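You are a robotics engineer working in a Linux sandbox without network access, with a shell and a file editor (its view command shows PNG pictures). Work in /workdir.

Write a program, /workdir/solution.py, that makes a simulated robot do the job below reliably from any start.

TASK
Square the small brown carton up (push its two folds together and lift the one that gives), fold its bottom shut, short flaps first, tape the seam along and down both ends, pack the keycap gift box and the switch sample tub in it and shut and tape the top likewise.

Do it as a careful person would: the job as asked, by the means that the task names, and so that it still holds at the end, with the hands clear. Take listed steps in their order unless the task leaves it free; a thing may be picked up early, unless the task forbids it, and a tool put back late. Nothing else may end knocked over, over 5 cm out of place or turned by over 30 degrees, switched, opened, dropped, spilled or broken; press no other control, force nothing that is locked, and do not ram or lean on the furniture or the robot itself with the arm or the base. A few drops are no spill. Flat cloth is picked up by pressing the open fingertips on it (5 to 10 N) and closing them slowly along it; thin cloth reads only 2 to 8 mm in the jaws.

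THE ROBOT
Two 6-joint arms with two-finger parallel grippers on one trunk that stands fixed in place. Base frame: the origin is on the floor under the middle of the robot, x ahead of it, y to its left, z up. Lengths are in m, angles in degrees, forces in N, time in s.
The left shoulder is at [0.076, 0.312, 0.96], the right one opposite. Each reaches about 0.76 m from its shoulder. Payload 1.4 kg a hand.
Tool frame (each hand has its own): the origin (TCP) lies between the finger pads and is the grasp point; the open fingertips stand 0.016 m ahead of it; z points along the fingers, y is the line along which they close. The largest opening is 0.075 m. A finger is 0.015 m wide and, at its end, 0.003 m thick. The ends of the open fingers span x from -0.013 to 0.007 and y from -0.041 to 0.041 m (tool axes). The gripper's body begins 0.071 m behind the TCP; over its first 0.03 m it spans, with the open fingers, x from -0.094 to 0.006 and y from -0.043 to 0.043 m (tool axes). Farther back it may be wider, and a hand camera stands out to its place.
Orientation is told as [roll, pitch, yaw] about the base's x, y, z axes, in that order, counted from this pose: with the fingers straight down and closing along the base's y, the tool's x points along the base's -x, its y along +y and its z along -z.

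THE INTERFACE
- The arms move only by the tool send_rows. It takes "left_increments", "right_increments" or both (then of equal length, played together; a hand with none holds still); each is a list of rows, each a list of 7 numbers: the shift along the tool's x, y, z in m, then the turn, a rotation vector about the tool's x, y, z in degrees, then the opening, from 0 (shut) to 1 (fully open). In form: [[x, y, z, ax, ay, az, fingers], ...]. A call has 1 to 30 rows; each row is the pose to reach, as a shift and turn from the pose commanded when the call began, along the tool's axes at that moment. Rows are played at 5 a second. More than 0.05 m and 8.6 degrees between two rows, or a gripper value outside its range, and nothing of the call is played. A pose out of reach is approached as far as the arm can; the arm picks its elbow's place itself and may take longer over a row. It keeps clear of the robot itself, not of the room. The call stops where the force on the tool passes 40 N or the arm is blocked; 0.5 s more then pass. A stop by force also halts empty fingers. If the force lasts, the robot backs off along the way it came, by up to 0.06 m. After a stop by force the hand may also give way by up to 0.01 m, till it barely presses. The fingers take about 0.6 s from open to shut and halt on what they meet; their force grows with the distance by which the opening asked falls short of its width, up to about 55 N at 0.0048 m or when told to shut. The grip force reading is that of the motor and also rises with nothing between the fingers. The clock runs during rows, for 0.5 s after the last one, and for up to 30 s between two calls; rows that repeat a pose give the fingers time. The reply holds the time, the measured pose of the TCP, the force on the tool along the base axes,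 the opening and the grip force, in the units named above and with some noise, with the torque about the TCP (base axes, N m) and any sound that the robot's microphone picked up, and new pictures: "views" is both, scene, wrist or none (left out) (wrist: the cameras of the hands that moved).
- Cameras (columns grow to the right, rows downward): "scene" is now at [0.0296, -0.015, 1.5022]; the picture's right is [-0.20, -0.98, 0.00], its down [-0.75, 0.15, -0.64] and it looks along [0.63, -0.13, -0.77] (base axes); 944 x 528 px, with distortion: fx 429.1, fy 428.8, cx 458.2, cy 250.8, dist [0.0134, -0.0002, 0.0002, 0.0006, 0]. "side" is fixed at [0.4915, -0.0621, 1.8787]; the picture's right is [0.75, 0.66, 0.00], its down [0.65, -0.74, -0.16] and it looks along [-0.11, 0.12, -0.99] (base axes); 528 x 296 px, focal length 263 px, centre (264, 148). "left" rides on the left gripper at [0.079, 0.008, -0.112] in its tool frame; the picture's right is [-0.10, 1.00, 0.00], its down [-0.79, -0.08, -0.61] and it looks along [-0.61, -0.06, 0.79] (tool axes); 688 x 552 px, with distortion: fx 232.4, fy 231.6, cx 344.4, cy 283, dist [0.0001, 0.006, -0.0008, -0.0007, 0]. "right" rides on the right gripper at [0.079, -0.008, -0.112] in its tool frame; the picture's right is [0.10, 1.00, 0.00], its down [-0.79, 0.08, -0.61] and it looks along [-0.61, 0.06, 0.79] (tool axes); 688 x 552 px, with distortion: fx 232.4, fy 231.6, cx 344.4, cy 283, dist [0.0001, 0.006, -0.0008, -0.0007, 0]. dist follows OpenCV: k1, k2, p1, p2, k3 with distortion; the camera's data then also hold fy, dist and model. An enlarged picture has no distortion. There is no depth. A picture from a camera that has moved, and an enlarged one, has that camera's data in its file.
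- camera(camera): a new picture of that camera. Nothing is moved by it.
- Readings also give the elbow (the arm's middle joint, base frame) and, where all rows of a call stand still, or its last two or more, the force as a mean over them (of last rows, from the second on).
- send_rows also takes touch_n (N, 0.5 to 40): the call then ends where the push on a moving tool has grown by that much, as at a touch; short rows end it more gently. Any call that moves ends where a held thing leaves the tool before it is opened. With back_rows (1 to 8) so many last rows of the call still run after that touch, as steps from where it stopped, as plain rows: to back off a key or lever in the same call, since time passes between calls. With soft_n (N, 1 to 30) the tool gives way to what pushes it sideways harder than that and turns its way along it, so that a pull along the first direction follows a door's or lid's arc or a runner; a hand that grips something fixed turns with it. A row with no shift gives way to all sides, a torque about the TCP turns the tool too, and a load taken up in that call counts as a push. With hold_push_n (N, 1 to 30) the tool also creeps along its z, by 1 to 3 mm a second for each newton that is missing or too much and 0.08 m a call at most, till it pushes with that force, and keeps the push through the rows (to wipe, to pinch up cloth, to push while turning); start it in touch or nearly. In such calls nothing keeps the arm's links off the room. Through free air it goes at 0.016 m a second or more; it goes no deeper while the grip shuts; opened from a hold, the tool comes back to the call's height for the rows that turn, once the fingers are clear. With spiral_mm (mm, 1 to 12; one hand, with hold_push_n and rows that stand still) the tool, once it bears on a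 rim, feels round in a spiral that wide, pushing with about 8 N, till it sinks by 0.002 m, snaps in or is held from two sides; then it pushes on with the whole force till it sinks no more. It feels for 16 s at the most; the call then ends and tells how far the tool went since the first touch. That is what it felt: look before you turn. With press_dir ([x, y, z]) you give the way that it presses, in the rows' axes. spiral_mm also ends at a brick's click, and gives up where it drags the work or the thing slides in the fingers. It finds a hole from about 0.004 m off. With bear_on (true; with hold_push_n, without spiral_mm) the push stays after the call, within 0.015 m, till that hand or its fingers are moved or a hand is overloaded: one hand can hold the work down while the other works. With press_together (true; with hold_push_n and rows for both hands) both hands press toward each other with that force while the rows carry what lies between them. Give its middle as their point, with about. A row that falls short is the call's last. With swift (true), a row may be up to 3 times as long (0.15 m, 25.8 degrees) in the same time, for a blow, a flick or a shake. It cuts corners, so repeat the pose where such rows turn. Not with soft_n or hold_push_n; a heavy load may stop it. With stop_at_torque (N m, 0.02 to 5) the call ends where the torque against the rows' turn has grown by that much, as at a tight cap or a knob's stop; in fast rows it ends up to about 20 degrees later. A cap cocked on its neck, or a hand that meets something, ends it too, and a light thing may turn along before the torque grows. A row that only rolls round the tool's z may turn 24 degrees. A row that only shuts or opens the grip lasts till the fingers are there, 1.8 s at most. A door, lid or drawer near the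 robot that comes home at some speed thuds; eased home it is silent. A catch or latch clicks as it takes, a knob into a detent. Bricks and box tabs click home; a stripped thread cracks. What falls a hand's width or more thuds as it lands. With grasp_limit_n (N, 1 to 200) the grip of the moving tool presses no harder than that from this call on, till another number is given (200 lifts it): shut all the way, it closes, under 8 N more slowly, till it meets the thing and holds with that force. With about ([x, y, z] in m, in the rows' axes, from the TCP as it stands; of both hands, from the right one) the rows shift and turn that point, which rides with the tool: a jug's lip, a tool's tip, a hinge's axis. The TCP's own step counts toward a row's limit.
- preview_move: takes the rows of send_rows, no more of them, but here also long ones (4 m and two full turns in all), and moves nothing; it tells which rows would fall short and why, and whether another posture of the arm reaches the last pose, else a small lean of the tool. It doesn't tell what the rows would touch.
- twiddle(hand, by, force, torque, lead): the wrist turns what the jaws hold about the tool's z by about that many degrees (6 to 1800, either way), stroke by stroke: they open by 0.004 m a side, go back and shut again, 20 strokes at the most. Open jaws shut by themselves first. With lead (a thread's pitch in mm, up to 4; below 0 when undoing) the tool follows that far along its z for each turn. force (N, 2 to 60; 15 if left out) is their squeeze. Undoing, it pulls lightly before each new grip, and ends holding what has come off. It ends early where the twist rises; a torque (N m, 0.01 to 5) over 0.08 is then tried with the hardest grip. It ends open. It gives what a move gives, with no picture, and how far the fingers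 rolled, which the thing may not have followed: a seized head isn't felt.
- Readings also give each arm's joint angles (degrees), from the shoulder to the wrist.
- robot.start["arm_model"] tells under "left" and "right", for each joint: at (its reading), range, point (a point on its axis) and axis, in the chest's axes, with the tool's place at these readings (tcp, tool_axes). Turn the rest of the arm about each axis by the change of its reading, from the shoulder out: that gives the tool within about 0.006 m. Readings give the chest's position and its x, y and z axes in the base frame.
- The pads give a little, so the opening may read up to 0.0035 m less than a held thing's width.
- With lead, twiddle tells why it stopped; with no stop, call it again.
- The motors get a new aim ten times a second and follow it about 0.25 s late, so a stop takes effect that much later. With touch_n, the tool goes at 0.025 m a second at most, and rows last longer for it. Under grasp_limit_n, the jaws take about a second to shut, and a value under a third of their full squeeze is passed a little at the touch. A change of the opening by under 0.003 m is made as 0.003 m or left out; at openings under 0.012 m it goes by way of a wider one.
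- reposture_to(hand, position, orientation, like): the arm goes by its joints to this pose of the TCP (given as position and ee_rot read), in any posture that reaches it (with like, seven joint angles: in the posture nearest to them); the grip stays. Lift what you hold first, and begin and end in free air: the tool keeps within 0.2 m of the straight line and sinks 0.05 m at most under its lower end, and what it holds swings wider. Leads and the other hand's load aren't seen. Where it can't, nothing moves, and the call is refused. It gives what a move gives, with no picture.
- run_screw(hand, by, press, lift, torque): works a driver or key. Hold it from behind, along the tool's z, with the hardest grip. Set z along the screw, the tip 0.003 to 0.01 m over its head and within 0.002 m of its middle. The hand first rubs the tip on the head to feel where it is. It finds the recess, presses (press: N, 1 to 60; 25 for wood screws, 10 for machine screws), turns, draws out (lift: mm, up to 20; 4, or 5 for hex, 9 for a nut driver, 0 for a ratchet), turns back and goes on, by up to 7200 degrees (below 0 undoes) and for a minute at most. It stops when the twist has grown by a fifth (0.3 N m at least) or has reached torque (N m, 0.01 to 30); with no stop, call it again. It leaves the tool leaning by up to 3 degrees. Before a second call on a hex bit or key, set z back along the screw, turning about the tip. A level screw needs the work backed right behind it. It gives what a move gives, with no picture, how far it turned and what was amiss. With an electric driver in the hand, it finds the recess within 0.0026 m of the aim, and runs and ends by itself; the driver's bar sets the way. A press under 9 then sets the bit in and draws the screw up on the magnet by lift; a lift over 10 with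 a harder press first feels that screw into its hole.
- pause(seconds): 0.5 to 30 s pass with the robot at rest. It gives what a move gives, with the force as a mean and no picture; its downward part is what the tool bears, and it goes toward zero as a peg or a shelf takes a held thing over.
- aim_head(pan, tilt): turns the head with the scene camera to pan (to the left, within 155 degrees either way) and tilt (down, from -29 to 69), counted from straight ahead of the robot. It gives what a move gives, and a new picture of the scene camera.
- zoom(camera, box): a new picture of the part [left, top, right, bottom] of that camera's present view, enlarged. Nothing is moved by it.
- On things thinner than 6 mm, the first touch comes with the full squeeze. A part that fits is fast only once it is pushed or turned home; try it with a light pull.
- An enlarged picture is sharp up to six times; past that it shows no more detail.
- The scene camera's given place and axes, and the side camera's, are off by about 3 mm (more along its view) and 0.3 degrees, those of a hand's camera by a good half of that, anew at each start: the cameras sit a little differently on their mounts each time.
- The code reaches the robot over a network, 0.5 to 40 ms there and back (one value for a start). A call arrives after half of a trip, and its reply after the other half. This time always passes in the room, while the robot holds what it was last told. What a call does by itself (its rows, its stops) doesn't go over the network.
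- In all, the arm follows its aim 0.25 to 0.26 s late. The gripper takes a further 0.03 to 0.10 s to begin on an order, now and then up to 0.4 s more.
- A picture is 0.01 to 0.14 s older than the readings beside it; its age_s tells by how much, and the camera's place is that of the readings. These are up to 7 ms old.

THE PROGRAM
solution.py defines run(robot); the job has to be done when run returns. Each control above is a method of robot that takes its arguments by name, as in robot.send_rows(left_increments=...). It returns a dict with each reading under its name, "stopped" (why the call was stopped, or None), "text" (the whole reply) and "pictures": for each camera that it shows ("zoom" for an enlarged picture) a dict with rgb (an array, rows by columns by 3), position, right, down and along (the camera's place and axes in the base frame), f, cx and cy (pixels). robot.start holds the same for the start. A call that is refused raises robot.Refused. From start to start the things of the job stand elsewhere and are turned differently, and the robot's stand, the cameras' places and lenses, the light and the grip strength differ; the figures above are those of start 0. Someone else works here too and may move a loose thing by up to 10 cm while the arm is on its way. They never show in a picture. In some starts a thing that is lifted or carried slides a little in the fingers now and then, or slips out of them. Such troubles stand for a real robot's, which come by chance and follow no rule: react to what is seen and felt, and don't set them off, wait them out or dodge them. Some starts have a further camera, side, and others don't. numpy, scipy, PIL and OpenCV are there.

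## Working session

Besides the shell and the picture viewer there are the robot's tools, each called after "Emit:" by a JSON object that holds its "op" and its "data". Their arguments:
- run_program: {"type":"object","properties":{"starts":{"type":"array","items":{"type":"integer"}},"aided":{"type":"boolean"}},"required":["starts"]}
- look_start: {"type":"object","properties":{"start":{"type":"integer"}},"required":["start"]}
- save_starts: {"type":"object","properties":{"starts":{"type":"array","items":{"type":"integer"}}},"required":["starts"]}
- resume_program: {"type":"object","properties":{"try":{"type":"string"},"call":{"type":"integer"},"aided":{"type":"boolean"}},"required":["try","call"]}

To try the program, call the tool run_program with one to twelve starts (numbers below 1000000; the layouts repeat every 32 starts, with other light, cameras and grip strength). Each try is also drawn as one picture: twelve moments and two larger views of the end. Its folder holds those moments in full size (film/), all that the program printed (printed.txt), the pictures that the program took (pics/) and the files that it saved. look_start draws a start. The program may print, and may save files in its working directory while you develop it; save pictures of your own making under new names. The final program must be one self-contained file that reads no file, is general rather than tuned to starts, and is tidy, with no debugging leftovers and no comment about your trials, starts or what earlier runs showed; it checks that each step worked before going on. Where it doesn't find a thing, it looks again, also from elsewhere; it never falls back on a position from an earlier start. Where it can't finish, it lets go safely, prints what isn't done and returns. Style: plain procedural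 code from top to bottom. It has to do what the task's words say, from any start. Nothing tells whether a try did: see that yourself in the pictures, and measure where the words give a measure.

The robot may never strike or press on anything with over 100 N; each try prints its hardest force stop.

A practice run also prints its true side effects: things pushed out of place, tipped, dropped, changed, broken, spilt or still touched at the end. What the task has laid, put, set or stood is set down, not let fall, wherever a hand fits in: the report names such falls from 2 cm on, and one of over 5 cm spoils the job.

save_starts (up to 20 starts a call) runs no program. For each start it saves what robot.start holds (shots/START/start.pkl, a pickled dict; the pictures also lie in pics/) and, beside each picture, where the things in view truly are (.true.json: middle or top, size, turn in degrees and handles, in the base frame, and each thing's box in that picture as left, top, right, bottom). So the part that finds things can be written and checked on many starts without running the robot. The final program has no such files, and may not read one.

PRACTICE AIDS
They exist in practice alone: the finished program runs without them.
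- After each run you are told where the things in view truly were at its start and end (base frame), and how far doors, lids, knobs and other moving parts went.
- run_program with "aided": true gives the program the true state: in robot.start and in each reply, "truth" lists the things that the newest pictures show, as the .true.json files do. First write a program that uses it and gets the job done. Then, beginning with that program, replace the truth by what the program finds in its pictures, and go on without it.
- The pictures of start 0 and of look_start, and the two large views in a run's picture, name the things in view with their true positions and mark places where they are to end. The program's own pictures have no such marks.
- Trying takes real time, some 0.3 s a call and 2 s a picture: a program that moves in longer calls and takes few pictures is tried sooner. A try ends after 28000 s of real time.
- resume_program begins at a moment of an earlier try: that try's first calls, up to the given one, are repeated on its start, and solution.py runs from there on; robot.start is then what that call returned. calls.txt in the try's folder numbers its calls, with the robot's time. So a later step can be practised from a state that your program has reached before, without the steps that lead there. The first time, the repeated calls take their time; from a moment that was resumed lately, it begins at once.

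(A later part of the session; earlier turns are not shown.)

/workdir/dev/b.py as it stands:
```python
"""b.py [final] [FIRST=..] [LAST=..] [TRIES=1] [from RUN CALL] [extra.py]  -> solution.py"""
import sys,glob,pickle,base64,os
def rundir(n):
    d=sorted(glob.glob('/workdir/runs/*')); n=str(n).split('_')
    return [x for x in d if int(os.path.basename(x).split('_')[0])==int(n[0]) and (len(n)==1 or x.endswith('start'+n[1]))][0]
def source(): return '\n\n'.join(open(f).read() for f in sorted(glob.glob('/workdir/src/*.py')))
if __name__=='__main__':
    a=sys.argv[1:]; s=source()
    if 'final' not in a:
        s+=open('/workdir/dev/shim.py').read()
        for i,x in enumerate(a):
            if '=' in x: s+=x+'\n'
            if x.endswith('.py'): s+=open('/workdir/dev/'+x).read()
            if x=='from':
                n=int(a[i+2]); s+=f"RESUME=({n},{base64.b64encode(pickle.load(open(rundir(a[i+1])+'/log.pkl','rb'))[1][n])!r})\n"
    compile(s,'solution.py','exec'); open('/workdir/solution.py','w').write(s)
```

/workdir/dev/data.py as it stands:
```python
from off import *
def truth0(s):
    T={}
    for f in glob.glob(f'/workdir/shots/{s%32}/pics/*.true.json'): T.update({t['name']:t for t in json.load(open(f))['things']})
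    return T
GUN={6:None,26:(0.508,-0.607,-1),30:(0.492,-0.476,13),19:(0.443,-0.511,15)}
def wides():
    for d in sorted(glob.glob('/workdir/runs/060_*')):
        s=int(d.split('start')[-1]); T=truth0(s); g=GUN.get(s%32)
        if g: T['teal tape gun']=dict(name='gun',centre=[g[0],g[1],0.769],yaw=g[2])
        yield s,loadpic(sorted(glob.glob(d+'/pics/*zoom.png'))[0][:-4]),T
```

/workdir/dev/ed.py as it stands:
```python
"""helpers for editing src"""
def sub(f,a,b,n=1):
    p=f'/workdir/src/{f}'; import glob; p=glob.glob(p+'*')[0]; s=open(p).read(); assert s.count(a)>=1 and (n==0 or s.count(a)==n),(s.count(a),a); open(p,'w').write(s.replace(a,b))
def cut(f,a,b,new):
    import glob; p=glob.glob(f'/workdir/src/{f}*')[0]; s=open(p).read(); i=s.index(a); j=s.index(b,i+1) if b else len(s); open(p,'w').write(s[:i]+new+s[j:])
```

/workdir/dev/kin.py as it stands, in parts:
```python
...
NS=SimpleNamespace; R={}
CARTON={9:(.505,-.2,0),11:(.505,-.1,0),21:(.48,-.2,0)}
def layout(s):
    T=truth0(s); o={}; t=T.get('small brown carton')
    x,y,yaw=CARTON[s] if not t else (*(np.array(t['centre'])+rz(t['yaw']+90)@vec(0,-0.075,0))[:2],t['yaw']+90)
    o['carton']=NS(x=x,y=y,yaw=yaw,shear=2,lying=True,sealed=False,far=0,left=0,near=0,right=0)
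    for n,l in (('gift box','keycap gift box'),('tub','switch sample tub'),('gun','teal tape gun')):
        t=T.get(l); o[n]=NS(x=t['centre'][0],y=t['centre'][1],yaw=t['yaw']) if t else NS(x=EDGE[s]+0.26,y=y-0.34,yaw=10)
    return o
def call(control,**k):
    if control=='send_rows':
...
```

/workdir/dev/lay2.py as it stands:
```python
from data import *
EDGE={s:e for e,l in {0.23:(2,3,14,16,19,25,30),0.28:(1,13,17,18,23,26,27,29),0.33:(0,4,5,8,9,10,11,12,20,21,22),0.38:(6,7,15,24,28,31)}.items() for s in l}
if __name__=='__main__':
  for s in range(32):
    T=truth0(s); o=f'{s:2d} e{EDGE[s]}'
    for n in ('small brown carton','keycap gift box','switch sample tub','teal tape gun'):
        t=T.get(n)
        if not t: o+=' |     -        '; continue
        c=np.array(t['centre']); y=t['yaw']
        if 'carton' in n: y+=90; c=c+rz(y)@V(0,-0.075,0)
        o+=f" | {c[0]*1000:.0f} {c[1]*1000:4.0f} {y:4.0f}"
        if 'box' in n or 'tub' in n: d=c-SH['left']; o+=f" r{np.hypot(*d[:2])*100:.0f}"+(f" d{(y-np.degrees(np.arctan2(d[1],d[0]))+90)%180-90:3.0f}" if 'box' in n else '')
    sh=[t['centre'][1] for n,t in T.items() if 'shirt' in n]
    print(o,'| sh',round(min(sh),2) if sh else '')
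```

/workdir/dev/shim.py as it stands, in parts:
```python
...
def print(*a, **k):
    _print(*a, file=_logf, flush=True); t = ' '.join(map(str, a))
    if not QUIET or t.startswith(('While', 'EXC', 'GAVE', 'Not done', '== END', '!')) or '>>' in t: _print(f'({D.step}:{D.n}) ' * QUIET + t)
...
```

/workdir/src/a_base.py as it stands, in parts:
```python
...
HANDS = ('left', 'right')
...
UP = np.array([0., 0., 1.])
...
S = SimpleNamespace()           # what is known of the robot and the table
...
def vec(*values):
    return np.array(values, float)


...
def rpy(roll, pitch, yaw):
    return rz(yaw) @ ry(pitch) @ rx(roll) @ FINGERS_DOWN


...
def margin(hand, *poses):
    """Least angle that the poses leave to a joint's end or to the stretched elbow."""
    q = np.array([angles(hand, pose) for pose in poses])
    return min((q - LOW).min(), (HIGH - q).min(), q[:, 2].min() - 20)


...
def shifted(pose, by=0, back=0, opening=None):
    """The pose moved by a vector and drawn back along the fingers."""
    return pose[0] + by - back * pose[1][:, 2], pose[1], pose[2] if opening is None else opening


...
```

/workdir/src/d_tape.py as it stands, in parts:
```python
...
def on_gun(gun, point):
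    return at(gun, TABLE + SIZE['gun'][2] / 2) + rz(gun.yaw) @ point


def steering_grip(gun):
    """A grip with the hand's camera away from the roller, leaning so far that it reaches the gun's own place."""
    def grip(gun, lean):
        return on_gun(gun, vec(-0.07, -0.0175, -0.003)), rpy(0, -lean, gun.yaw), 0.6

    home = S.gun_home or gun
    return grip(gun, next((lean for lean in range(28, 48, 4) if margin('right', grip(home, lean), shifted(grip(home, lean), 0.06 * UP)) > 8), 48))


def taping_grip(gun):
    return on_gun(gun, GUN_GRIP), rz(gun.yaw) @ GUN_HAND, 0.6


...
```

```bash
cd /workdir; tail -22 runs/089_start56/log.txt; head -12 runs/089_start56/log.txt; cat dev/lg.py; ls runs/089_start56 runs/089_start56/pics | tail -30
```

```text
[152] carton 464,31 y19 v.91 e.71 c.85 T 464,28,866 y20 t90 lbf=18 Kw=92 lw=88 rw=88
[158] carton 462,36 y20 s89 l18 r17 v.98 e.76 c.87 T 461,33,866 y21 t90 lbf=18 rbf=18 Kw=92 lw=88 rw=88
[161] carton 462,36 y21 v.98 e.75 c.85 T 461,33,866 y21 t90 lbf=18 rbf=18 Kw=92 lw=88 rw=88
[174] carton 463,36 y20 l94 r95 v.98 e.73 c.90 T 462,35,866 y21 t90 lbf=92 rbf=91 Kw=92 lw=88 rw=88
== 5 [174] t362 turning the carton for taping
[175] carton 463,36 y20 f-2 n-0 v.98 e.72 c.90 T 462,35,866 y21 t90 lbf=92 rbf=91 Kw=92 lw=88 rw=88
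[177] carton 463,36 y20 v.94 e.71 c.89 T 462,35,866 y21 t90 lbf=92 rbf=91 Kw=92 lw=88 rw=88
[184] carton 482,-107 y52 f1 n-1 v.98 e.61 c.90 T 480,-110,866 y52 t90 lbf=92 rbf=91 Kw=93 lw=87 rw=87
== 6 [184] t383 turning the tape gun
[185] gun 665,-616 y11 v.88 e.90 c.88
[186] gun 666,-616 y11 v.91 e.89 c.88
While turning the tape gun: the right hand cannot reach.
[188] gun 664,-616 y11 v.91 e.90 c.88
[189] gun 666,-616 y11 v.91 e.89 c.88
While turning the tape gun: the right hand cannot reach.
[191] gun 665,-616 y11 v.91 e.91 c.88
[192] gun 665,-616 y11 v.88 e.90 c.88
While turning the tape gun: the right hand cannot reach.
[194] gun 665,-616 y11 v.91 e.91 c.88
[195] gun 665,-616 y11 v.91 e.91 c.88
While turning the tape gun: the right hand cannot reach.
GAVE UP
== 0 [0] t0 looking round
[4] carton 518,-249 y18 v1.00 e.69 c.93
[4] gift box 602,103 y97 v1.00 e.94 c.59 T 602,100,758 y96
[4] tub 494,100 y0 v1.01 e.94 c.98 T 494,98,761 y42
[4] gun 666,-616 y11 v.89 e.94 c.83
[39] carton 518,-248 y18 v1.00 e.62 c.89 T 518,-249,742 y18 Kw=178 lw=2
left [ 0.7  0.2 -0.2 -0.8  2.  -0.9 -3.5  1.1  0.4 -1.1  1.6 -3.1  0.3  0. ] 0.7
right [-0.  -0.   0.1 -1.3  0.2  1.8 -5.1 -0.3 -0.1  1.1  0.  -2.3 -0.  -0.1] 0.74
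== 1 [39] t66 making room
[40] gift box 601,103 y96 v1.00 e.94 c.58 T 602,100,758 y96
[41] gift box 601,102 y96 v1.00 e.92 c.58 T 602,100,758 y96
[43] w gift box 603,102 y96 v1.00 e.88 c.80 T 602,100,758 y96
"""lg.py RUN from to: the log's calls"""
import sys,pickle,numpy as np
from b import rundir,source
exec(compile(source(),'src','exec'))
L,St=pickle.load(open(rundir(sys.argv[1])+'/log.pkl','rb')); f=lambda v,n=0:','.join(f'{x:.{n}f}' for x in v)
def est(h):
    q=angles(h,tool(h)); dq=angles(h,aim_of(h))-q; J=jacobian(h,q); r=0.016*tool(h)[1][:,2]
    A=J.T@np.vstack([np.degrees(np.eye(3)),np.cross(r,np.eye(3)).T])/STIFFNESS[:,None]; w=vec(3,3,3,1,1,1)
    return np.linalg.lstsq(A*w[:,None],dq*w,rcond=None)[0]
for l in L:
    if l[1]=='send_rows' and int(sys.argv[2])<=l[0]<=int(sys.argv[3]):
        vars(S).update(pickle.loads(St[l[0]])[0]); S.reply=l[3]; o=f"{l[0]} t{l[3]['t']:.0f} {[w for w in l[5] if w not in ('send','move','set_jaws')][-1]}"
        for h in HANDS:
            if h+'_increments' in l[2]: o+=f" | {h[0]} n{len(l[2][h+'_increments'])} tip {f(tip_of(h)*1000)} d {f((tool(h)[0]-aim_of(h)[0])*1000)} F {f(l[3][h+'_wrist_force'])} E {f(est(h),1)} o{jaws(h)*1000:.1f}"
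        print(o,l[3].get('heard') or '')
182_zoom.json
182_zoom.png
189_zoom.json
189_zoom.png
193_zoom.json
193_zoom.png
207_zoom.json
207_zoom.png
208_zoom.json
208_zoom.png
210_zoom.json
210_zoom.png
218_zoom.json
218_zoom.png
219_zoom.json
219_zoom.png
220_zoom.json
220_zoom.png
222_zoom.json
222_zoom.png
223_zoom.json
223_zoom.png
225_zoom.json
225_zoom.png
226_zoom.json
226_zoom.png
229_zoom.json
229_zoom.png
230_zoom.json
230_zoom.png
```

```bash
cd /workdir; cat src/b_vision.py | sed -n 150,387p
```

```text
    (rim, way, length), (inside, area) = samples(picture, faces, reach)
    rim, inside = (lookup(picture['rgb'], project(picture, points + shifts[:, None])) for points in (rim, inside))
    on_rim, on_face = picture['shown'][rim] * length, picture['shown'][inside] * area
    edges = (on_rim / (1 + (picture['distance'][(*rim, way)] / reach)**2)).sum(axis=1)
    colour = (on_face * likeness(picture, tint)[inside]).sum(axis=1)
    on_rim, on_face = on_rim.sum(axis=1) + 1, on_face.sum(axis=1) + 1
    score = edges - 0.3 * on_rim + 1.5 * colour / np.sqrt(area.sum())
    return score, on_rim / length.sum(), edges / on_rim, (1 + colour / on_face) / 2


def altered(thing, key, value):
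    """The thing with one measure changed; the shear leaves the upper wall, which is best seen, in its place."""
    slide = 0.075 * (cos(value) - cos(thing.shear)) if key == 'shear' else 0
    x, y, _ = at(thing, 0) + slide * heading(thing.yaw + 90)
    return changed(thing, **{'x': x, 'y': y, key: value})


def refined(picture, name, thing, free, reaches):
    """Climbs to the best values of the thing's free measures."""
    pixel = np.linalg.norm(at(thing, TABLE) - picture['position']) / picture['f']
    lever = {'x': 1, 'y': 1, 'yaw': np.radians(SIZE.get(name, (0.25,))[0] / 2)}
    for reach in reaches:
        best = agreement(picture, name, thing, reach)[0][0]
        for _ in range(6):
            before = best
            for key in free:
                step = 0.4 * reach * pixel / lever.get(key, np.radians(FLAP))
                for s in (step, -step):
                    trial = altered(thing, key, getattr(thing, key) + s)
                    score = agreement(picture, name, trial, reach)[0][0]
                    if score > best:
                        thing, best = trial, score
                        break
            if best == before:
                break
    score, in_view, edges, colour = (v[0] for v in agreement(picture, name, thing, 2))
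    return changed(thing, score=score, in_view=in_view, edges=edges, colour=colour)


def fit(picture, name, guess, window, turn, spans={}):
    """The thing's best pose within a window (x, y) and a turn of the guess; spans has its other measures' ranges."""
    pixel = np.linalg.norm(at(guess, TABLE) - picture['position']) / picture['f']
    pitch = 0.01 if name == 'carton' else 0.006
    shifts = ground(*(np.arange(-(w // pitch), w // pitch + 1) * pitch for w in window)).reshape(-1, 3) * vec(1, 1, 0)
    trials = []
    shapes = [guess] + [changed(guess, shear=shear) for shear in np.arange(*spans.get('shear', (0, 0)), 8)]
    for shape, by in itertools.product(shapes, np.linspace(-turn, turn, 1 + 2 * int(turn / (8 if name == 'gift box' else 4)))):
        scores = agreement(picture, name, changed(shape, yaw=guess.yaw + by), 0.7 * pitch / pixel, shifts)[0]
        x, y, _ = at(guess, 0) + shifts[scores.argmax()]
        trials.append(changed(shape, x=x, y=y, yaw=guess.yaw + by, score=scores.max()))
    pose = ('x', 'y') + ('yaw',) * (turn > 0) + ('shear',) * ('shear' in spans)
    trials = [refined(picture, name, trial, pose, (5, 3)) for trial in sorted(trials, key=lambda t: -t.score)[:4]]
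    thing = max(trials, key=lambda t: t.score)
    for reach in (4, 2):
        for key, (low, high) in spans.items():
            trials = [altered(thing, key, value) for value in np.arange(low, high, reach)]
            thing = max(trials + [thing], key=lambda t: agreement(picture, name, t, reach)[0][0])
        thing = refined(picture, name, thing, dict.fromkeys(pose + tuple(spans)), (reach, reach / 2))
    return thing


def plain_to_see(name, thing):
    edges, colour = (0.38, 0.45) if name == 'carton' else (0.6, 0.35)
    return thing.in_view > 0.4 and thing.edges > edges and thing.colour > colour


def table_edge(picture):
    """How far ahead the table begins: the farthest long step from its dark side up to its top."""
    xs = np.arange(0.2, 0.5, 0.001)
    light = colours(picture, 1.0)[lookup(picture['rgb'], project(picture, ground(xs, np.arange(-0.5, 0.5, 0.01))))][..., 0]
    steps = np.flatnonzero(np.percentile(light[6:] - light[:-6], 55, axis=1) > 0.25)
    check(len(steps), "the table's edge is not to be seen")
    return xs[steps[-1]]


def scene_picture(point, half):
    """An enlarged picture of the scene camera that reaches so far to either side of the point."""
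    height, width = S.head['rgb'].shape[:2]
    dx = min(width / 2, half * S.head['f'] / np.linalg.norm(point - S.head['position']))
    span = vec(dx, dx * height / width)
    middle = np.clip(project(S.head, point), span, vec(width, height) - span)
    picture = call('zoom', camera='scene', box=np.r_[middle - span, middle + span].tolist())['pictures']['zoom']
    shown = np.pad(np.ones(np.array(picture['rgb'].shape[:2]) - 6, np.uint8), 3)
    for hand in HANDS:
        arm = balls(hand, (*tool(hand), S.opening[hand]))
        spots = project(picture, arm[:, :3]).astype(np.int32)
        radii = (arm[:, 3] + 0.006) * picture['f'] / np.linalg.norm(arm[:, :3] - picture['position'], axis=1)
        cv2.fillConvexPoly(shown, cv2.convexHull(spots[:24]), 0)
        for spot, radius in zip(spots.tolist(), radii):
            cv2.circle(shown, spot, int(radius), 0, -1)
    return {**picture, 'shown': shown}


def wrist_picture(hand):
    """A picture of the hand's camera; what the hand itself covers does not count as shown."""
    picture = call('camera', camera=hand)['pictures'][hand]
    v, u = np.indices(np.array(picture['rgb'].shape[:2]) - 6)
    shown = (v < 235) | (abs(u - 344) > np.interp(v, [235, 350, 440, 470], [100, 215, 200, 140]))
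    return {**picture, 'shown': np.pad(np.uint8(shown), 3), 'reading': reading(hand)}


def corrected(hand, picture, slack=np.zeros(6)):
    """A wrist camera's picture with the camera where it truly was."""
    (p0, R0), error = picture['reading'], S.error[hand]
    p, R = pose_at(hand, drawn_angles(hand, p0, R0))
    p, R = p + slack[:3] + R @ error[9:12], turn_by(slack[3:] + np.r_[error[12:], 0]) @ R
    turned = {key: R @ R0.T @ picture[key] for key in ('right', 'down', 'along')}
    return {**picture, **turned, 'position': p + R @ R0.T @ (picture['position'] - p0), 'tool': p}


def sighting(name, hand=None, turn=16, **spans):
    """The thing as the scene camera or a hand's camera shows it near where it is believed to be, else None."""
    guess = S.things[name]
    picture = corrected(hand, wrist_picture(hand)) if hand else scene_picture(at(guess, TABLE + 0.05), 0.42)
    thing = fit(studied(picture), name, guess, (0.115, 0.115), {'tub': 0, 'gift box': 88}.get(name, turn), spans)
    return thing if plain_to_see(name, thing) else None


def find(name, **spans):
    """Looks for a thing with the scene camera; failing that, again with the arms away, then with a hand's camera."""
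    thing = sighting(name, **spans)
    if thing is None or thing.in_view < 0.6:
        park(*HANDS)
        thing = sighting(name, turn=48, **spans)
    if thing is None:
        hand = HANDS[int(S.things[name].y < 0)]
        way = bearing(at(S.things[name], 0) - shoulder(hand))
        travel(hand, (shoulder(hand) + 0.27 * heading(way) + 0.05 * UP, rpy(0, -8, way), S.opening[hand]))
        thing = sighting(name, hand, turn=48, **spans)
    check(thing, f'the {name} is not to be seen')
    S.things[name] = thing
    return thing


def recognise(*guesses):
    """Which of several guesses at the carton's shape and place the scene camera bears out best."""
    picture = studied(scene_picture(at(guesses[0], TABLE + 0.05), 0.42))
    S.things['carton'] = max((fit(picture, 'carton', guess, (0.115, 0.115), 24) for guess in guesses), key=lambda thing: thing.edges)
    return S.things['carton']


def apart(a, b):
    return np.hypot(a.x - b.x, a.y - b.y)


def check_unmoved(name):
    thing = sighting(name)
    if thing and apart(thing, S.things[name]) > 0.012:
        S.things[name] = thing
        raise Trouble(f'the {name} has been moved')


# ---------------------------------------------------------------- calibrating the arms

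def from_above(picture, points):
    """The picture laid onto a grid of points, and where it has something to show."""
    uv, rays = project(picture, points), points - picture['position']
    shown = (picture['shown'][lookup(picture['rgb'], uv)] > 0) & (-rays[..., 2] > 0.3 * np.linalg.norm(rays, axis=2))
    return cv2.remap(picture['colours'], np.float32(uv), None, cv2.INTER_LINEAR) * np.float32([1, 3, 2]), shown


def detail(image, shown):
    """The image's detail of a few pixels' size, with its contrast evened out."""
    weight = np.float32(shown)[..., None]

    def blur(a, size):
        a, w = (cv2.GaussianBlur(b, (0, 0), size).reshape(b.shape) for b in (a * weight, weight))
        return a / (w + 1e-4)

    band = blur(image, 1.6) - blur(image, 5)
    return band / np.sqrt(blur((band * band).sum(axis=2, keepdims=True), 7) + 0.0004)


def mismatch(view, points, seen, shown):
    """Normal equations for the shift and turn that lay a wrist picture on the scene camera's, and how well they match."""
    image, both = from_above(view, points)
    both &= shown
    a, b = detail(seen, both), detail(image, both)
    use = cv2.erode(np.uint8(both), np.ones((5, 5), np.uint8)) > 0
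    use[1::2] = False
    slope = np.stack(np.gradient(a + b, axis=(0, 1)), axis=3)[use] / (2 * (points[1, 0, 0] - points[0, 0, 0]))
    rays = (points[use] - view['position'])[:, None]
    moved = np.eye(6)[:, :3] + np.cross(np.radians(np.eye(6)[:, 3:]), (points[use] - view['tool'])[:, None])
    weight = 0.6 / (1 + cv2.GaussianBlur(((a - b)**2).sum(axis=2), (0, 0), 4)[use, None] / 0.3)
    J = (weight[..., None] * slope @ (moved - rays * moved[..., 2:] / rays[..., 2:])[..., :2].transpose(0, 2, 1)).reshape(-1, 6)
    a, b = a[use], b[use]
    return J.T @ J, J.T @ (weight * (b - a)).ravel(), (a * b).sum() / np.sqrt((a * a).sum() * (b * b).sum() + 1e-9)


def solve_error(hand, views, scene):
    """Finds the arm's error: joint offsets, shift, the camera's shift on its mount and a common tilt of the views.

    Each view has some slack of its own besides. Gives how well the pictures then match."""
    carton = S.things['carton']
    prior = 1 / np.repeat([0.7, 2.5, 4, 0.012, 0.002, 0.4], [3, 2, 1, 3, 3, 2])**2
    firmness, slack = np.diag(1 / np.repeat([0.001, 0.25], 3)**2), np.zeros((len(views), 6))
    links = [np.c_[jacobian(hand, drawn_angles(hand, *view['reading'])), np.eye(6)[:, :3],
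                   np.eye(6)[:, :3] @ view['reading'][1], np.eye(6)[:, 3:5]] for view in views]
    views, scene = [{**view, 'colours': colours(view, 0.6)} for view in views], {**scene, 'colours': colours(scene, 1.2)}
    for pitch in (0.012, 0.008, 0.005, 0.003, 0.002, 0.0013):
        points = ground(np.arange(S.edge - 0.04, S.edge + FREE_DEPTH, pitch), carton.y + np.arange(-0.3, 0.36, pitch))
        x, y, _ = ((points - at(carton, 0)) @ rz(carton.yaw)).transpose(2, 0, 1)
        on_carton = (abs(x) < 0.127) & (abs(y) < 0.186)
        points[..., 2] += on_carton * np.interp(y, [0.035, 0.185], [0.0125, 0.007])
        seen, shown = from_above(scene, points)
        shown &= on_carton | (points[..., 0] > S.edge + 0.004)
        for _ in range(8):
            H, g, match = map(np.array, zip(*(mismatch(corrected(hand, view, own), points, seen, shown)
                                              for view, own in zip(views, slack))))
            give, pull, T = np.linalg.inv(H + firmness), g - slack @ firmness, np.array(links)
            step = np.linalg.solve(np.einsum('vij,vik->jk', T, (H - H @ give @ H) @ T) + np.diag(prior),
                                   np.einsum('vij,vi->j', T, g - (H @ give @ pull[..., None])[..., 0]) - prior * S.error[hand])
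            slack += (give @ (pull[..., None] - H @ T @ step[:, None]))[..., 0]
            S.error[hand] = S.error[hand] + step
            if abs(step[:6]).max() < 25 * pitch:
                break
    return np.median(match)


def viewpoints(hand, count=8):
    """Poses, as unlike as may be, from which the hand's camera sees most of the flat carton."""
    carton, chance, poses = S.things['carton'], np.random.default_rng(0), []
    marks = at(carton, TABLE) + ground([-0.125, 0, 0.125], np.linspace(-0.185, 0.185, 5))[..., :2] @ rz(carton.yaw)[:, :2].T
    obstacles, other_arm = blocks(), balls(other(hand), aim_of(other(hand)))
    for _ in range(4000):
        p = chance.uniform((0.25, -0.3, 0.82), (0.5, 0.15, 1.0))
        R = rpy(chance.uniform(-45, 45), chance.uniform(-45, 10), bearing(p - shoulder(hand))) @ rz(chance.uniform(-100, 100))
        x, y, z = ((marks.reshape(-1, 3) - p) @ R - vec(0.079, 0, -0.112)).dot(ry(-37.6)).T
        if len(poses) < 50 and ((abs(y) < 1.4 * z) & (x < 1.1 * z) & (x > -0.2 * z - 0.5 * abs(y))).sum() > 8 and margin(hand, (p, R)) > 8:
            arm = balls(hand, (p, R, 1))
            if min(gap_between(arm, other_arm), *(gap_to_block(arm, *block) for block in obstacles)) > 0.06:
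                poses.append((p, R, 1))
    check(len(poses) > count, f'the {hand} hand has no view of the carton')
    q = np.array([angles(hand, pose) for pose in poses])
    unlike, chosen = np.linalg.norm((q[:, None] - q) * vec(2, 1.5, 1.5, 1, 1, 0.6), axis=2), [0]
    while len(chosen) < count:
        chosen.append(unlike[chosen].min(axis=0).argmax())
    return [poses[i] for i in sorted(chosen, key=lambda i: q[i, 5])]
```

```bash
cd /workdir/dev; grep -H -m1 "^\[4\] gun" ../runs/0[678]*/log.txt | awk -F'[/:]' '{print $3, $5}' | sed 's/^[0-9]*_start//' | awk '{k=$1%32; if(!(k in a)){a[k]=$0}} END{for(k in a) print k": "a[k]}' | sort -n; python3 - <<'E'
from data import truth0
from lay2 import EDGE
for s in range(32):
    t=truth0(s).get('teal tape gun'); print(s,EDGE[s],t and (t['centre'],t['yaw']),end=' | ')
E
```

```text
0: 0 [4] gun 528,-452 y11 v1.00 e.93 c.67
1: 1 [4] gun 536,-525 y7 v1.00 e.90 c.80
2: 2 [4] gun 446,-439 y10 v1.00 e.94 c.82 T 444,-441,769 y10
3: 3 [4] gun 475,-449 y-2 v1.00 e.87 c.84 T 473,-458,769 y-2
4: 4 [4] gun 543,-441 y9 v1.00 e.91 c.80
5: 5 [4] gun 564,-544 y1 v1.00 e.90 c.81
6: 6 [4] gun 569,-601 y10 v1.00 e.92 c.78
7: 7 [4] gun 659,-513 y3 v.94 e.93 c.81
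8: 8 [4] gun 537,-544 y10 v1.00 e.93 c.83
9: 9 [4] gun 548,-551 y15 v1.00 e.90 c.80
10: 10 [4] gun 564,-421 y8 v1.00 e.93 c.79
11: 11 [4] gun 571,-457 y2 v1.00 e.91 c.80
12: 12 [4] gun 531,-577 y0 v1.00 e.91 c.77
13: 13 [4] gun 507,-635 y10 v1.00 e.92 c.79 T 505,-635,769 y11
14: 14 [4] gun 443,-535 y10 v1.00 e.91 c.82 T 444,-541,769 y10
15: 15 [4] gun 604,-599 y4 v1.00 e.91 c.80
16: 16 [4] gun 468,-601 y-3 v1.00 e.92 c.82 T 462,-605,769 y-3
17: 17 [4] gun 493,-549 y9 v1.00 e.91 c.84 T 494,-541,769 y10
19: 51 [4] gun 439,-509 y15 v1.00 e.93 c.87 T 443,-511,769 y15
20: 52 [4] gun 532,-531 y9 v1.00 e.89 c.78
21: 53 [4] gun 578,-596 y4 v1.00 e.89 c.80
22: 22 [4] gun 563,-546 y3 v1.00 e.92 c.79
23: 55 [4] gun 491,-390 y10 v1.00 e.91 c.79
24: 56 [4] gun 666,-616 y11 v.89 e.94 c.83
29: 29 [4] gun 477,-578 y4 v1.00 e.95 c.77 T 472,-571,769 y4
0 0.33 ([0.527, -0.454, 0.769], 11.0) | 1 0.28 None | 2 0.23 None | 3 0.23 ([0.473, -0.458, 0.769], -2.0) | 4 0.33 None | 5 0.33 None | 6 0.38 None | 7 0.38 ([0.649, -0.515, 0.769], 4.0) | 8 0.33 ([0.544, -0.541, 0.769], 10.0) | 9 0.33 None | 10 0.33 None | 11 0.33 None | 12 0.33 None | 13 0.28 None | 14 0.23 ([0.444, -0.541, 0.769], 10.0) | 15 0.38 None | 16 0.23 ([0.462, -0.605, 0.769], -3.0) | 17 0.28 ([0.494, -0.541, 0.769], 10.0) | 18 0.28 ([0.554, -0.506, 0.769], 3.0) | 19 0.23 None | 20 0.33 None | 21 0.33 None | 22 0.33 None | 23 0.28 ([0.494, -0.391, 0.769], 10.0) | 24 0.38 None | 25 0.23 ([0.457, -0.563, 0.769], 8.0) | 26 0.28 None | 27 0.28 ([0.492, -0.451, 0.769], -2.0) | 28 0.38 ([0.568, -0.491, 0.769], 10.0) | 29 0.28 ([0.472, -0.571, 0.769], 4.0) | 30 0.23 None | 31 0.38 None | 
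```

View /workdir/runs/089_start56/film.png

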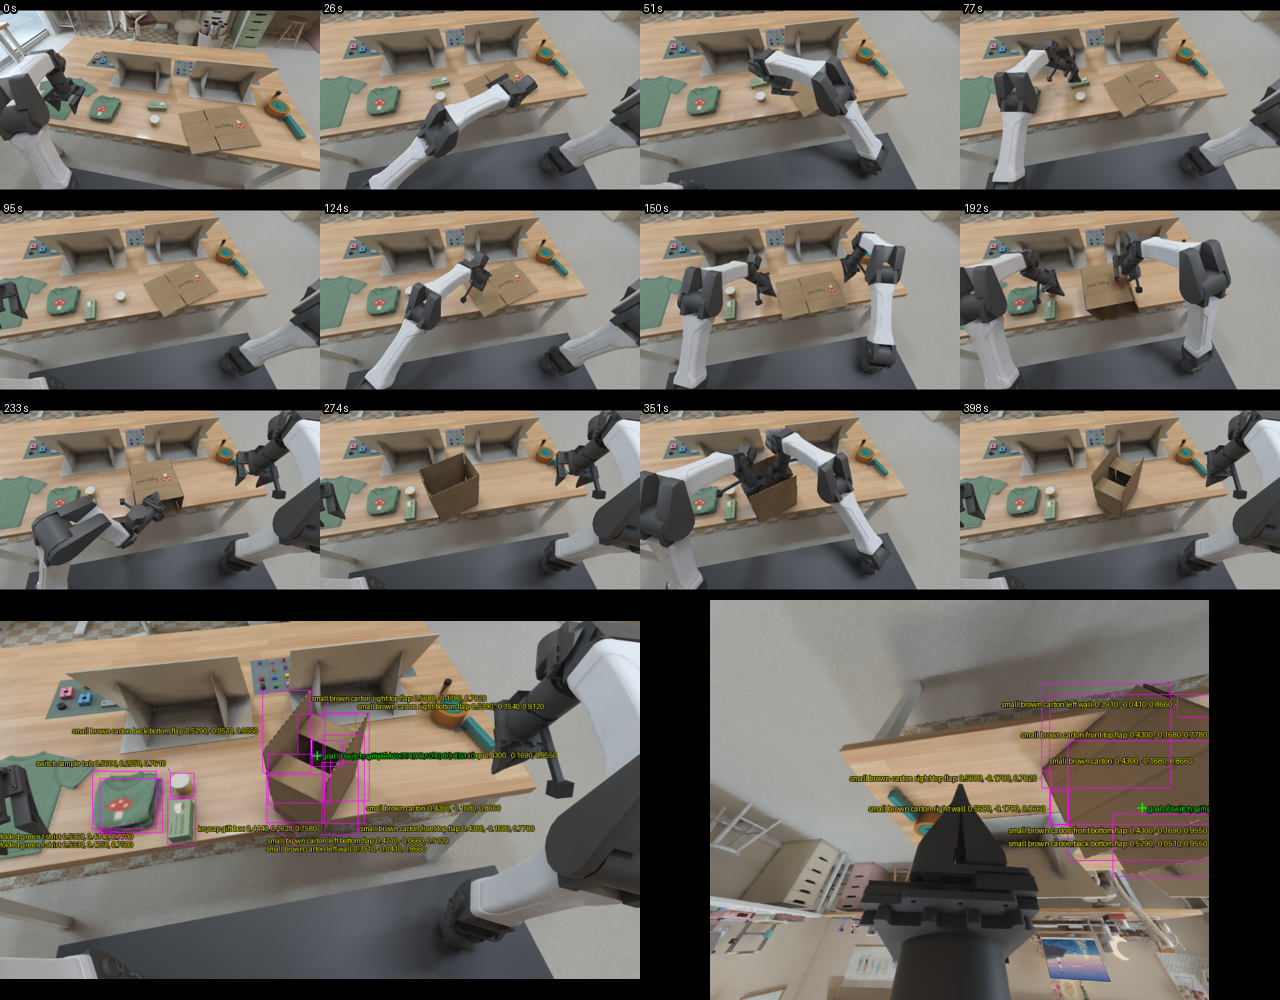

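```bash
cd /workdir/dev; cat > t_.py <<'E'
from b import source
exec(compile(source(),'src','exec'))
S.error={h:np.zeros(14) for h in HANDS}
for g in [(0.666,-0.616,11),(0.68,-0.64,15),(0.604,-0.599,4),(0.659,-0.513,3)]:
  gun=SimpleNamespace(x=g[0],y=g[1],yaw=g[2]); print(g)
  for u in (-0.07,-0.09,-0.11,-0.125):
    o=[]
    for lean in range(28,72,4):
        P=(on_gun(gun,vec(u,-0.0175,-0.003)),rpy(0,-lean,gun.yaw),0.6)
        o.append(f'{margin("right",P,shifted(P,0.06*UP)):.0f}/{margin("right",P,shifted(P,0.03*UP,0.04)):.0f}')
    print(u,*o)
E
python3 t_.py
```

```text
(0.666, -0.616, 11)
-0.07 -65/-57 -53/-46 -41/-34 -29/-23 -18/-12 -7/2 14/18 24/26 32/33 38/38 40/37
-0.09 -52/-44 -40/-33 -29/-22 -17/-11 -6/6 14/20 25/28 33/34 39/39 41/38 38/36
-0.11 -40/-32 -28/-21 -17/-10 -6/8 14/21 25/29 33/35 39/41 42/40 40/37 37/34
-0.125 -31/-23 -20/-12 -9/4 11/19 23/28 31/34 37/40 43/43 41/39 38/36 36/33
(0.68, -0.64, 15)
-0.07 -99/-92 -88/-81 -77/-71 -67/-61 -56/-51 -46/-42 -36/-32 -26/-24 -17/-16 -8/-8 4/4
-0.09 -88/-80 -77/-70 -67/-60 -56/-50 -46/-41 -36/-32 -27/-23 -17/-14 -8/-6 9/9 18/18
-0.11 -77/-69 -67/-59 -57/-50 -47/-40 -37/-31 -27/-22 -18/-14 -9/-6 7/10 19/19 25/25
-0.125 -69/-61 -59/-52 -49/-42 -40/-33 -30/-24 -21/-16 -12/-8 -1/7 16/18 24/24 30/29
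(0.604, -0.599, 4)
-0.07 16/25 28/34 37/41 44/48 50/53 56/55 54/52 51/49 49/46 46/44 44/41
-0.09 29/35 37/42 45/49 51/54 56/57 55/54 53/51 50/48 47/45 45/42 43/39
-0.11 38/43 45/49 51/55 56/59 57/56 54/53 52/50 49/46 46/43 43/40 41/38
-0.125 44/47 50/53 55/59 60/59 57/55 54/52 51/49 48/45 45/42 42/39 40/36
(0.659, -0.513, 3)
-0.07 19/27 31/37 41/45 48/51 55/57 61/62 63/62 61/59 59/57 55/55 48/48
-0.09 33/38 42/46 49/53 56/59 62/64 64/63 62/60 60/58 58/56 53/53 45/45
-0.11 43/47 50/54 56/60 62/65 65/64 63/62 61/59 59/57 57/55 51/51 43/43
-0.125 49/53 55/59 61/65 67/66 65/63 62/61 60/58 58/56 56/54 49/49 41/41
```

```bash
cd /workdir/dev; cat > e_.py <<'E'
from ed import *
cut('d_tape','def steering_grip','def taping_grip','''def steering_grip(gun):
    """A grip with the hand's camera away from the roller, leaning so far and so far back that it reaches the gun's own place."""
    def grip(gun, k):
        return on_gun(gun, vec(-0.07 - 0.055 * k * k, -0.0175, -0.003)), rpy(0, -28 - 22 * k, gun.yaw), 0.6

    home = S.gun_home or gun
    return grip(gun, next((k for k in np.arange(0, 1, 0.1) if margin('right', grip(home, k), shifted(grip(home, k), 0.06 * UP)) > 10), 1))


''')
s=open('kin.py').read()
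s=s.replace("    return o\n","    if s in GUN: o['gun']=NS(x=GUN[s][0]/1000,y=GUN[s][1]/1000,yaw=GUN[s][2])\n    return o\n",1)
s=s.replace("def layout","GUN={1:(536,-525,7),2:(444,-441,10),4:(543,-441,9),5:(564,-544,1),6:(569,-601,10),9:(548,-551,15),10:(564,-421,8),11:(571,-457,2),12:(531,-577,0),13:(505,-635,11),15:(604,-599,4),19:(443,-511,15),20:(532,-531,9),21:(578,-596,4),22:(563,-546,3),24:(666,-616,11),31:(675,-635,15)}\ndef layout",1)
open('kin.py','w').write(s)
E
python3 e_.py; (timeout 400 python3 kin.py 24 7 > ../tmp/k1.txt &  timeout 400 python3 kin.py 31 15 > ../tmp/k2.txt; wait); cat ../tmp/k1.txt ../tmp/k2.txt; grep -n "" ../runs/089_start47/log.txt | sed -n '/== 7/,/== 8/p' | cut -c1-170;  grep -n "" ../runs/089_start47/log.txt | sed -n '/== 10/,$p' | cut -c1-170
```

```text
24 0.38 t751
7 0.38 t745
31 0.38 t234 
    6 FAIL the right hand cannot reach ['ready_gun', 'grip_gun', 'travel', 'check'] gif 0.445,0.265 tub 0.562,0.265
15 0.38 t753
56:== 7 [201] t400 shutting and taping the bottom
57:[202] gun 475,-545 y30 v.88 e.89 c.88 T 477,-540,769 y30
58:[203] carton 485,-110 y52 n-0 f0 v.98 e.54 c.87 T 484,-106,866 y52 t90 lbf=93 rbf=92 Kw=93 lw=87 rw=87
59:[205] carton 484,-109 y52 v.32 e.53 c.94 T 484,-106,866 y52 t90 lbf=93 rbf=92 Kw=93 lw=87 rw=87
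60:[211] carton 483,-107 y52 n18 f0 v.98 e.60 c.88 T 481,-103,866 y53 t90 fbf=17 lbf=93 rbf=92 Kw=93 lw=87 rw=87
61:[213] carton 483,-108 y52 v.94 e.54 c.88 T 481,-103,866 y53 t90 fbf=17 lbf=93 rbf=92 Kw=93 lw=87 rw=87
62:[219] carton 483,-107 y52 n17 f17 v.99 e.61 c.86 T 482,-104,866 y52 t90 Kbf=17 fbf=17 lbf=93 rbf=92 Kw=93 lw=87 rw=87
63:[222] carton 483,-107 y52 v.95 e.55 c.85 T 482,-104,866 y52 t90 Kbf=17 fbf=17 lbf=93 rbf=92 Kw=93 lw=87 rw=87
64:[234] carton 479,-108 y53 f43 n46 v1.00 e.63 c.86 T 479,-106,866 y53 t90 Kbf=43 fbf=44 lbf=93 rbf=92 ftf=2 Kw=93 lw=87 rw=87
65:[236] carton 479,-108 y53 v.58 e.69 c.89 T 479,-106,866 y53 t90 Kbf=43 fbf=44 lbf=93 rbf=92 ftf=2 Kw=93 lw=87 rw=87
66:[239] carton 479,-106 y53 v.66 e.64 c.90 T 481,-104,866 y53 t90 Kbf=90 fbf=90 lbf=93 rbf=92 Kw=93 lw=87 rw=87
67:[240] gun 475,-545 y30 v.97 e.79 c.90 T 477,-540,769 y30
68:[242] w gun 473,-539 y18 v.47 e.90 c.68 T 477,-540,769 y30
69:While shutting and taping the bottom: no tape was laid on the second end.
70:[294] gun 482,-545 y30 v.88 e.77 c.91 T 484,-541,769 y30
71:[295] carton 503,-104 y62 v1.00 e.56 c.72 T 503,-100,866 y63 t90 Kbf=90 fbf=90 lbf=93 rbf=92 Kw=93 lw=87 rw=87
72:[297] carton 502,-104 y62 v.72 e.59 c.81 T 503,-100,866 y63 t90 Kbf=90 fbf=90 lbf=93 rbf=92 Kw=93 lw=87 rw=87
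73:[300] carton 502,-103 y63 v.62 e.61 c.93 T 505,-100,866 y63 t90 Kbf=90 fbf=90 lbf=93 rbf=92 Kw=93 lw=88 rw=88
74:[301] gun 482,-546 y30 v.85 e.82 c.90 T 484,-541,769 y30
75:[303] w gun 488,-550 y37 v.45 e.91 c.64 T 484,-541,769 y30
76:While shutting and taping the bottom: the right hand cannot reach.
77:[323] gun 482,-547 y30 v.91 e.80 c.89 T 484,-541,769 y30
78:[324] carton 484,-97 y59 v1.00 e.53 c.73 T 484,-94,866 y59 t90 Kbf=90 fbf=90 lbf=93 rbf=92 Kw=92 lw=88 rw=88
79:[326] carton 484,-98 y59 v.72 e.58 c.80 T 484,-94,866 y59 t90 Kbf=90 fbf=90 lbf=93 rbf=92 Kw=92 lw=88 rw=88
80:[329] carton 485,-97 y59 v.64 e.59 c.87 T 487,-95,866 y59 t90 Kbf=90 fbf=90 lbf=93 rbf=92 Kw=92 lw=88 rw=88
81:[330] gun 482,-547 y30 v.85 e.81 c.88 T 484,-541,769 y30
82:[332] w gun 484,-547 y29 v.46 e.94 c.68 T 484,-541,769 y30
83:[374] carton 487,-99 y59 v1.00 e.58 c.70 T 488,-96,866 y59 t90 Kbf=90 fbf=90 lbf=93 rbf=92 Kw=93 lw=87 rw=87
84:[376] carton 487,-99 y59 v1.00 e.55 c.70 T 488,-96,866 y59 t90 Kbf=90 fbf=90 lbf=93 rbf=92 Kw=93 lw=87 rw=87
85:== 8 [383] t785 tipping the carton over
103:== 10 [432] t877 packing the gift box
104:[433] carton 488,22 y24 f0 n-1 v1.00 e.62 c.79 T 483,30,792 y23 t90 Kbf=90 fbf=90 lbf=90 rbf=90 Kw=92 lw=88 rw=88
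105:[435] carton 486,19 y23 v.64 e.61 c.80 T 483,30,792 y23 t90 Kbf=90 fbf=90 lbf=90 rbf=90 Kw=92 lw=88 rw=88
106:[442] carton 469,35 y20 f-1 n-1 v1.00 e.65 c.80 T 466,44,792 y21 t90 Kbf=90 fbf=90 lbf=90 rbf=90 Kw=92 lw=88 rw=88
107:[443] carton 469,35 y20 f-1 l-1 n-1 r-1 v1.00 e.63 c.80 T 466,44,792 y21 t90 Kbf=90 fbf=90 lbf=90 rbf=90 Kw=92 lw=88 rw=88
108:[444] gift box 439,265 y0 v1.00 e.91 c.56 T 439,268,758 y-180
109:[446] w gift box 440,265 y-1 v.66 e.91 c.18 T 439,268,758 y-180
110:[447] gift box 439,265 y0 v.78 e.92 c.58 T 439,268,758 y-180
111:[453] carton 469,35 y21 v.73 e.63 c.76 T 466,44,792 y21 t90 Kbf=90 fbf=90 lbf=90 rbf=90 Kw=92 lw=88 rw=88
112:== 11 [458] t924 packing the tub
113:[459] carton 477,37 y20 f-1 n-1 v1.00 e.62 c.74 T 474,47,792 y21 t90 Kbf=90 fbf=90 lbf=90 rbf=90 Kw=92 lw=88 rw=88
114:[460] carton 476,37 y20 f-1 l-2 n-1 r-0 v1.00 e.61 c.74 T 474,47,792 y21 t90 Kbf=90 fbf=90 lbf=90 rbf=90 Kw=92 lw=88 rw=88
115:[461] tub 565,263 y0 v1.01 e.95 c.80 T 564,267,761 y-32
116:[463] w tub 560,265 y0 v.56 e.89 c.77 T 564,267,761 y-32
117:[469] carton 477,36 y20 v.83 e.62 c.69 T 474,47,792 y21 t90 Kbf=90 fbf=90 lbf=90 rbf=90 Kw=92 lw=88 rw=88
118:While packing the tub: the tub does not go down.
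119:[483] carton 476,36 y20 f-1 n-1 v1.00 e.63 c.74 T 473,47,792 y20 t90 Kbf=90 fbf=90 lbf=90 rbf=90 Kw=92 lw=88 rw=88
120:[484] carton 476,35 y20 f-2 l-2 n0 r1 v1.00 e.64 c.74 T 473,47,792 y20 t90 Kbf=90 fbf=90 lbf=90 rbf=90 Kw=92 lw=88 rw=88
121:[485] tub 561,264 y0 v1.01 e.95 c.80 T 561,267,761 y-32
122:[487] w tub 557,265 y0 v.53 e.95 c.83 T 561,267,761 y-32
123:[493] carton 476,35 y20 v.81 e.67 c.70 T 473,47,792 y20 t90 Kbf=90 fbf=90 lbf=90 rbf=90 Kw=92 lw=88 rw=88
124:While packing the tub: the tub does not go down.
125:[507] carton 474,35 y20 f-2 n0 v1.00 e.63 c.74 T 473,47,792 y20 t90 Kbf=90 fbf=90 lbf=90 rbf=90 Kw=92 lw=88 rw=88
126:[508] carton 474,35 y20 f-2 l-2 n0 r1 v1.00 e.62 c.74 T 473,47,792 y20 t90 Kbf=90 fbf=90 lbf=90 rbf=90 Kw=92 lw=88 rw=88
127:[509] tub 559,256 y0 v1.01 e.92 c.79 T 559,259,761 y-30
128:[511] w tub 556,255 y0 v.59 e.89 c.83 T 559,259,761 y-30
129:[517] carton 475,35 y20 v.82 e.64 c.70 T 473,47,792 y20 t90 Kbf=90 fbf=90 lbf=90 rbf=90 Kw=92 lw=88 rw=88
130:== 12 [522] t1051 folding the top's short flaps
131:[523] carton 473,34 y19 f-3 n0 v1.00 e.63 c.73 T 472,45,792 y20 t90 Kbf=90 fbf=90 lbf=90 rbf=90 Kw=92 lw=88 rw=88
132:[524] carton 473,34 y19 l-1 r0 v1.00 e.65 c.73 T 472,45,792 y20 t90 Kbf=90 fbf=90 lbf=90 rbf=90 Kw=92 lw=88 rw=88
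133:[527] carton 473,34 y19 v1.00 e.61 c.71 T 472,45,792 y20 t90 Kbf=90 fbf=90 lbf=90 rbf=90 Kw=92 lw=88 rw=88
134:[541] carton 472,37 y20 l90 r80 v1.00 e.67 c.82 T 472,45,792 y20 t90 Kbf=90 fbf=90 lbf=90 rbf=90 ltf=93 rtf=82 Kw=92 lw=88 rw=88
135:While folding the top's short flaps: a short flap stands up again.
136:[543] carton 473,37 y19 f-2 n-1 v1.00 e.71 c.82 T 472,45,792 y20 t90 Kbf=90 fbf=90 lbf=90 rbf=90 ltf=93 rtf=82 Kw=92 lw=88 rw=88
137:[544] carton 473,37 y20 l90 r80 v1.00 e.72 c.82 T 472,45,792 y20 t90 Kbf=90 fbf=90 lbf=90 rbf=90 ltf=93 rtf=82 Kw=92 lw=88 rw=88
138:[547] carton 473,37 y19 v.75 e.63 c.80 T 472,45,792 y20 t90 Kbf=90 fbf=90 lbf=90 rbf=90 ltf=93 rtf=82 Kw=92 lw=88 rw=88
139:[554] carton 473,36 y19 l97 r81 v1.00 e.72 c.82 T 471,45,792 y19 t90 Kbf=90 fbf=90 lbf=90 rbf=90 ltf=99 rtf=83 Kw=92 lw=88 rw=88
140:While folding the top's short flaps: a short flap stands up again.
141:[556] carton 473,36 y19 f-2 n-1 v1.00 e.72 c.82 T 471,45,792 y19 t90 Kbf=90 fbf=90 lbf=90 rbf=90 ltf=99 rtf=83 Kw=92 lw=88 rw=88
142:[557] carton 473,36 y19 l97 r80 v1.00 e.74 c.82 T 471,45,792 y19 t90 Kbf=90 fbf=90 lbf=90 rbf=90 ltf=99 rtf=83 Kw=92 lw=88 rw=88
143:[560] carton 473,36 y19 v.74 e.64 c.80 T 471,45,792 y19 t90 Kbf=90 fbf=90 lbf=90 rbf=90 ltf=99 rtf=83 Kw=92 lw=88 rw=88
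144:[567] carton 474,34 y19 l96 r80 v1.00 e.70 c.82 T 472,42,792 y19 t90 Kbf=90 fbf=90 lbf=90 rbf=90 ltf=100 rtf=83 Kw=92 lw=88 rw=88
145:While folding the top's short flaps: a short flap stands up again.
146:[569] carton 474,34 y19 f-2 n-1 v1.00 e.72 c.82 T 472,42,792 y19 t90 Kbf=90 fbf=90 lbf=90 rbf=90 ltf=100 rtf=83 Kw=92 lw=88 rw=88
147:[570] carton 474,34 y19 l96 r79 v1.00 e.70 c.82 T 472,42,792 y19 t90 Kbf=90 fbf=90 lbf=90 rbf=90 ltf=100 rtf=83 Kw=92 lw=88 rw=88
148:[573] carton 474,34 y19 v.75 e.66 c.81 T 472,42,792 y19 t90 Kbf=90 fbf=90 lbf=90 rbf=90 ltf=100 rtf=83 Kw=92 lw=88 rw=88
149:[580] carton 476,32 y20 l97 r80 v1.00 e.69 c.82 T 474,40,792 y19 t90 Kbf=90 fbf=90 lbf=90 rbf=90 ltf=100 rtf=83 Kw=92 lw=88 rw=88
150:While folding the top's short flaps: a short flap stands up again.
151:GAVE UP
```

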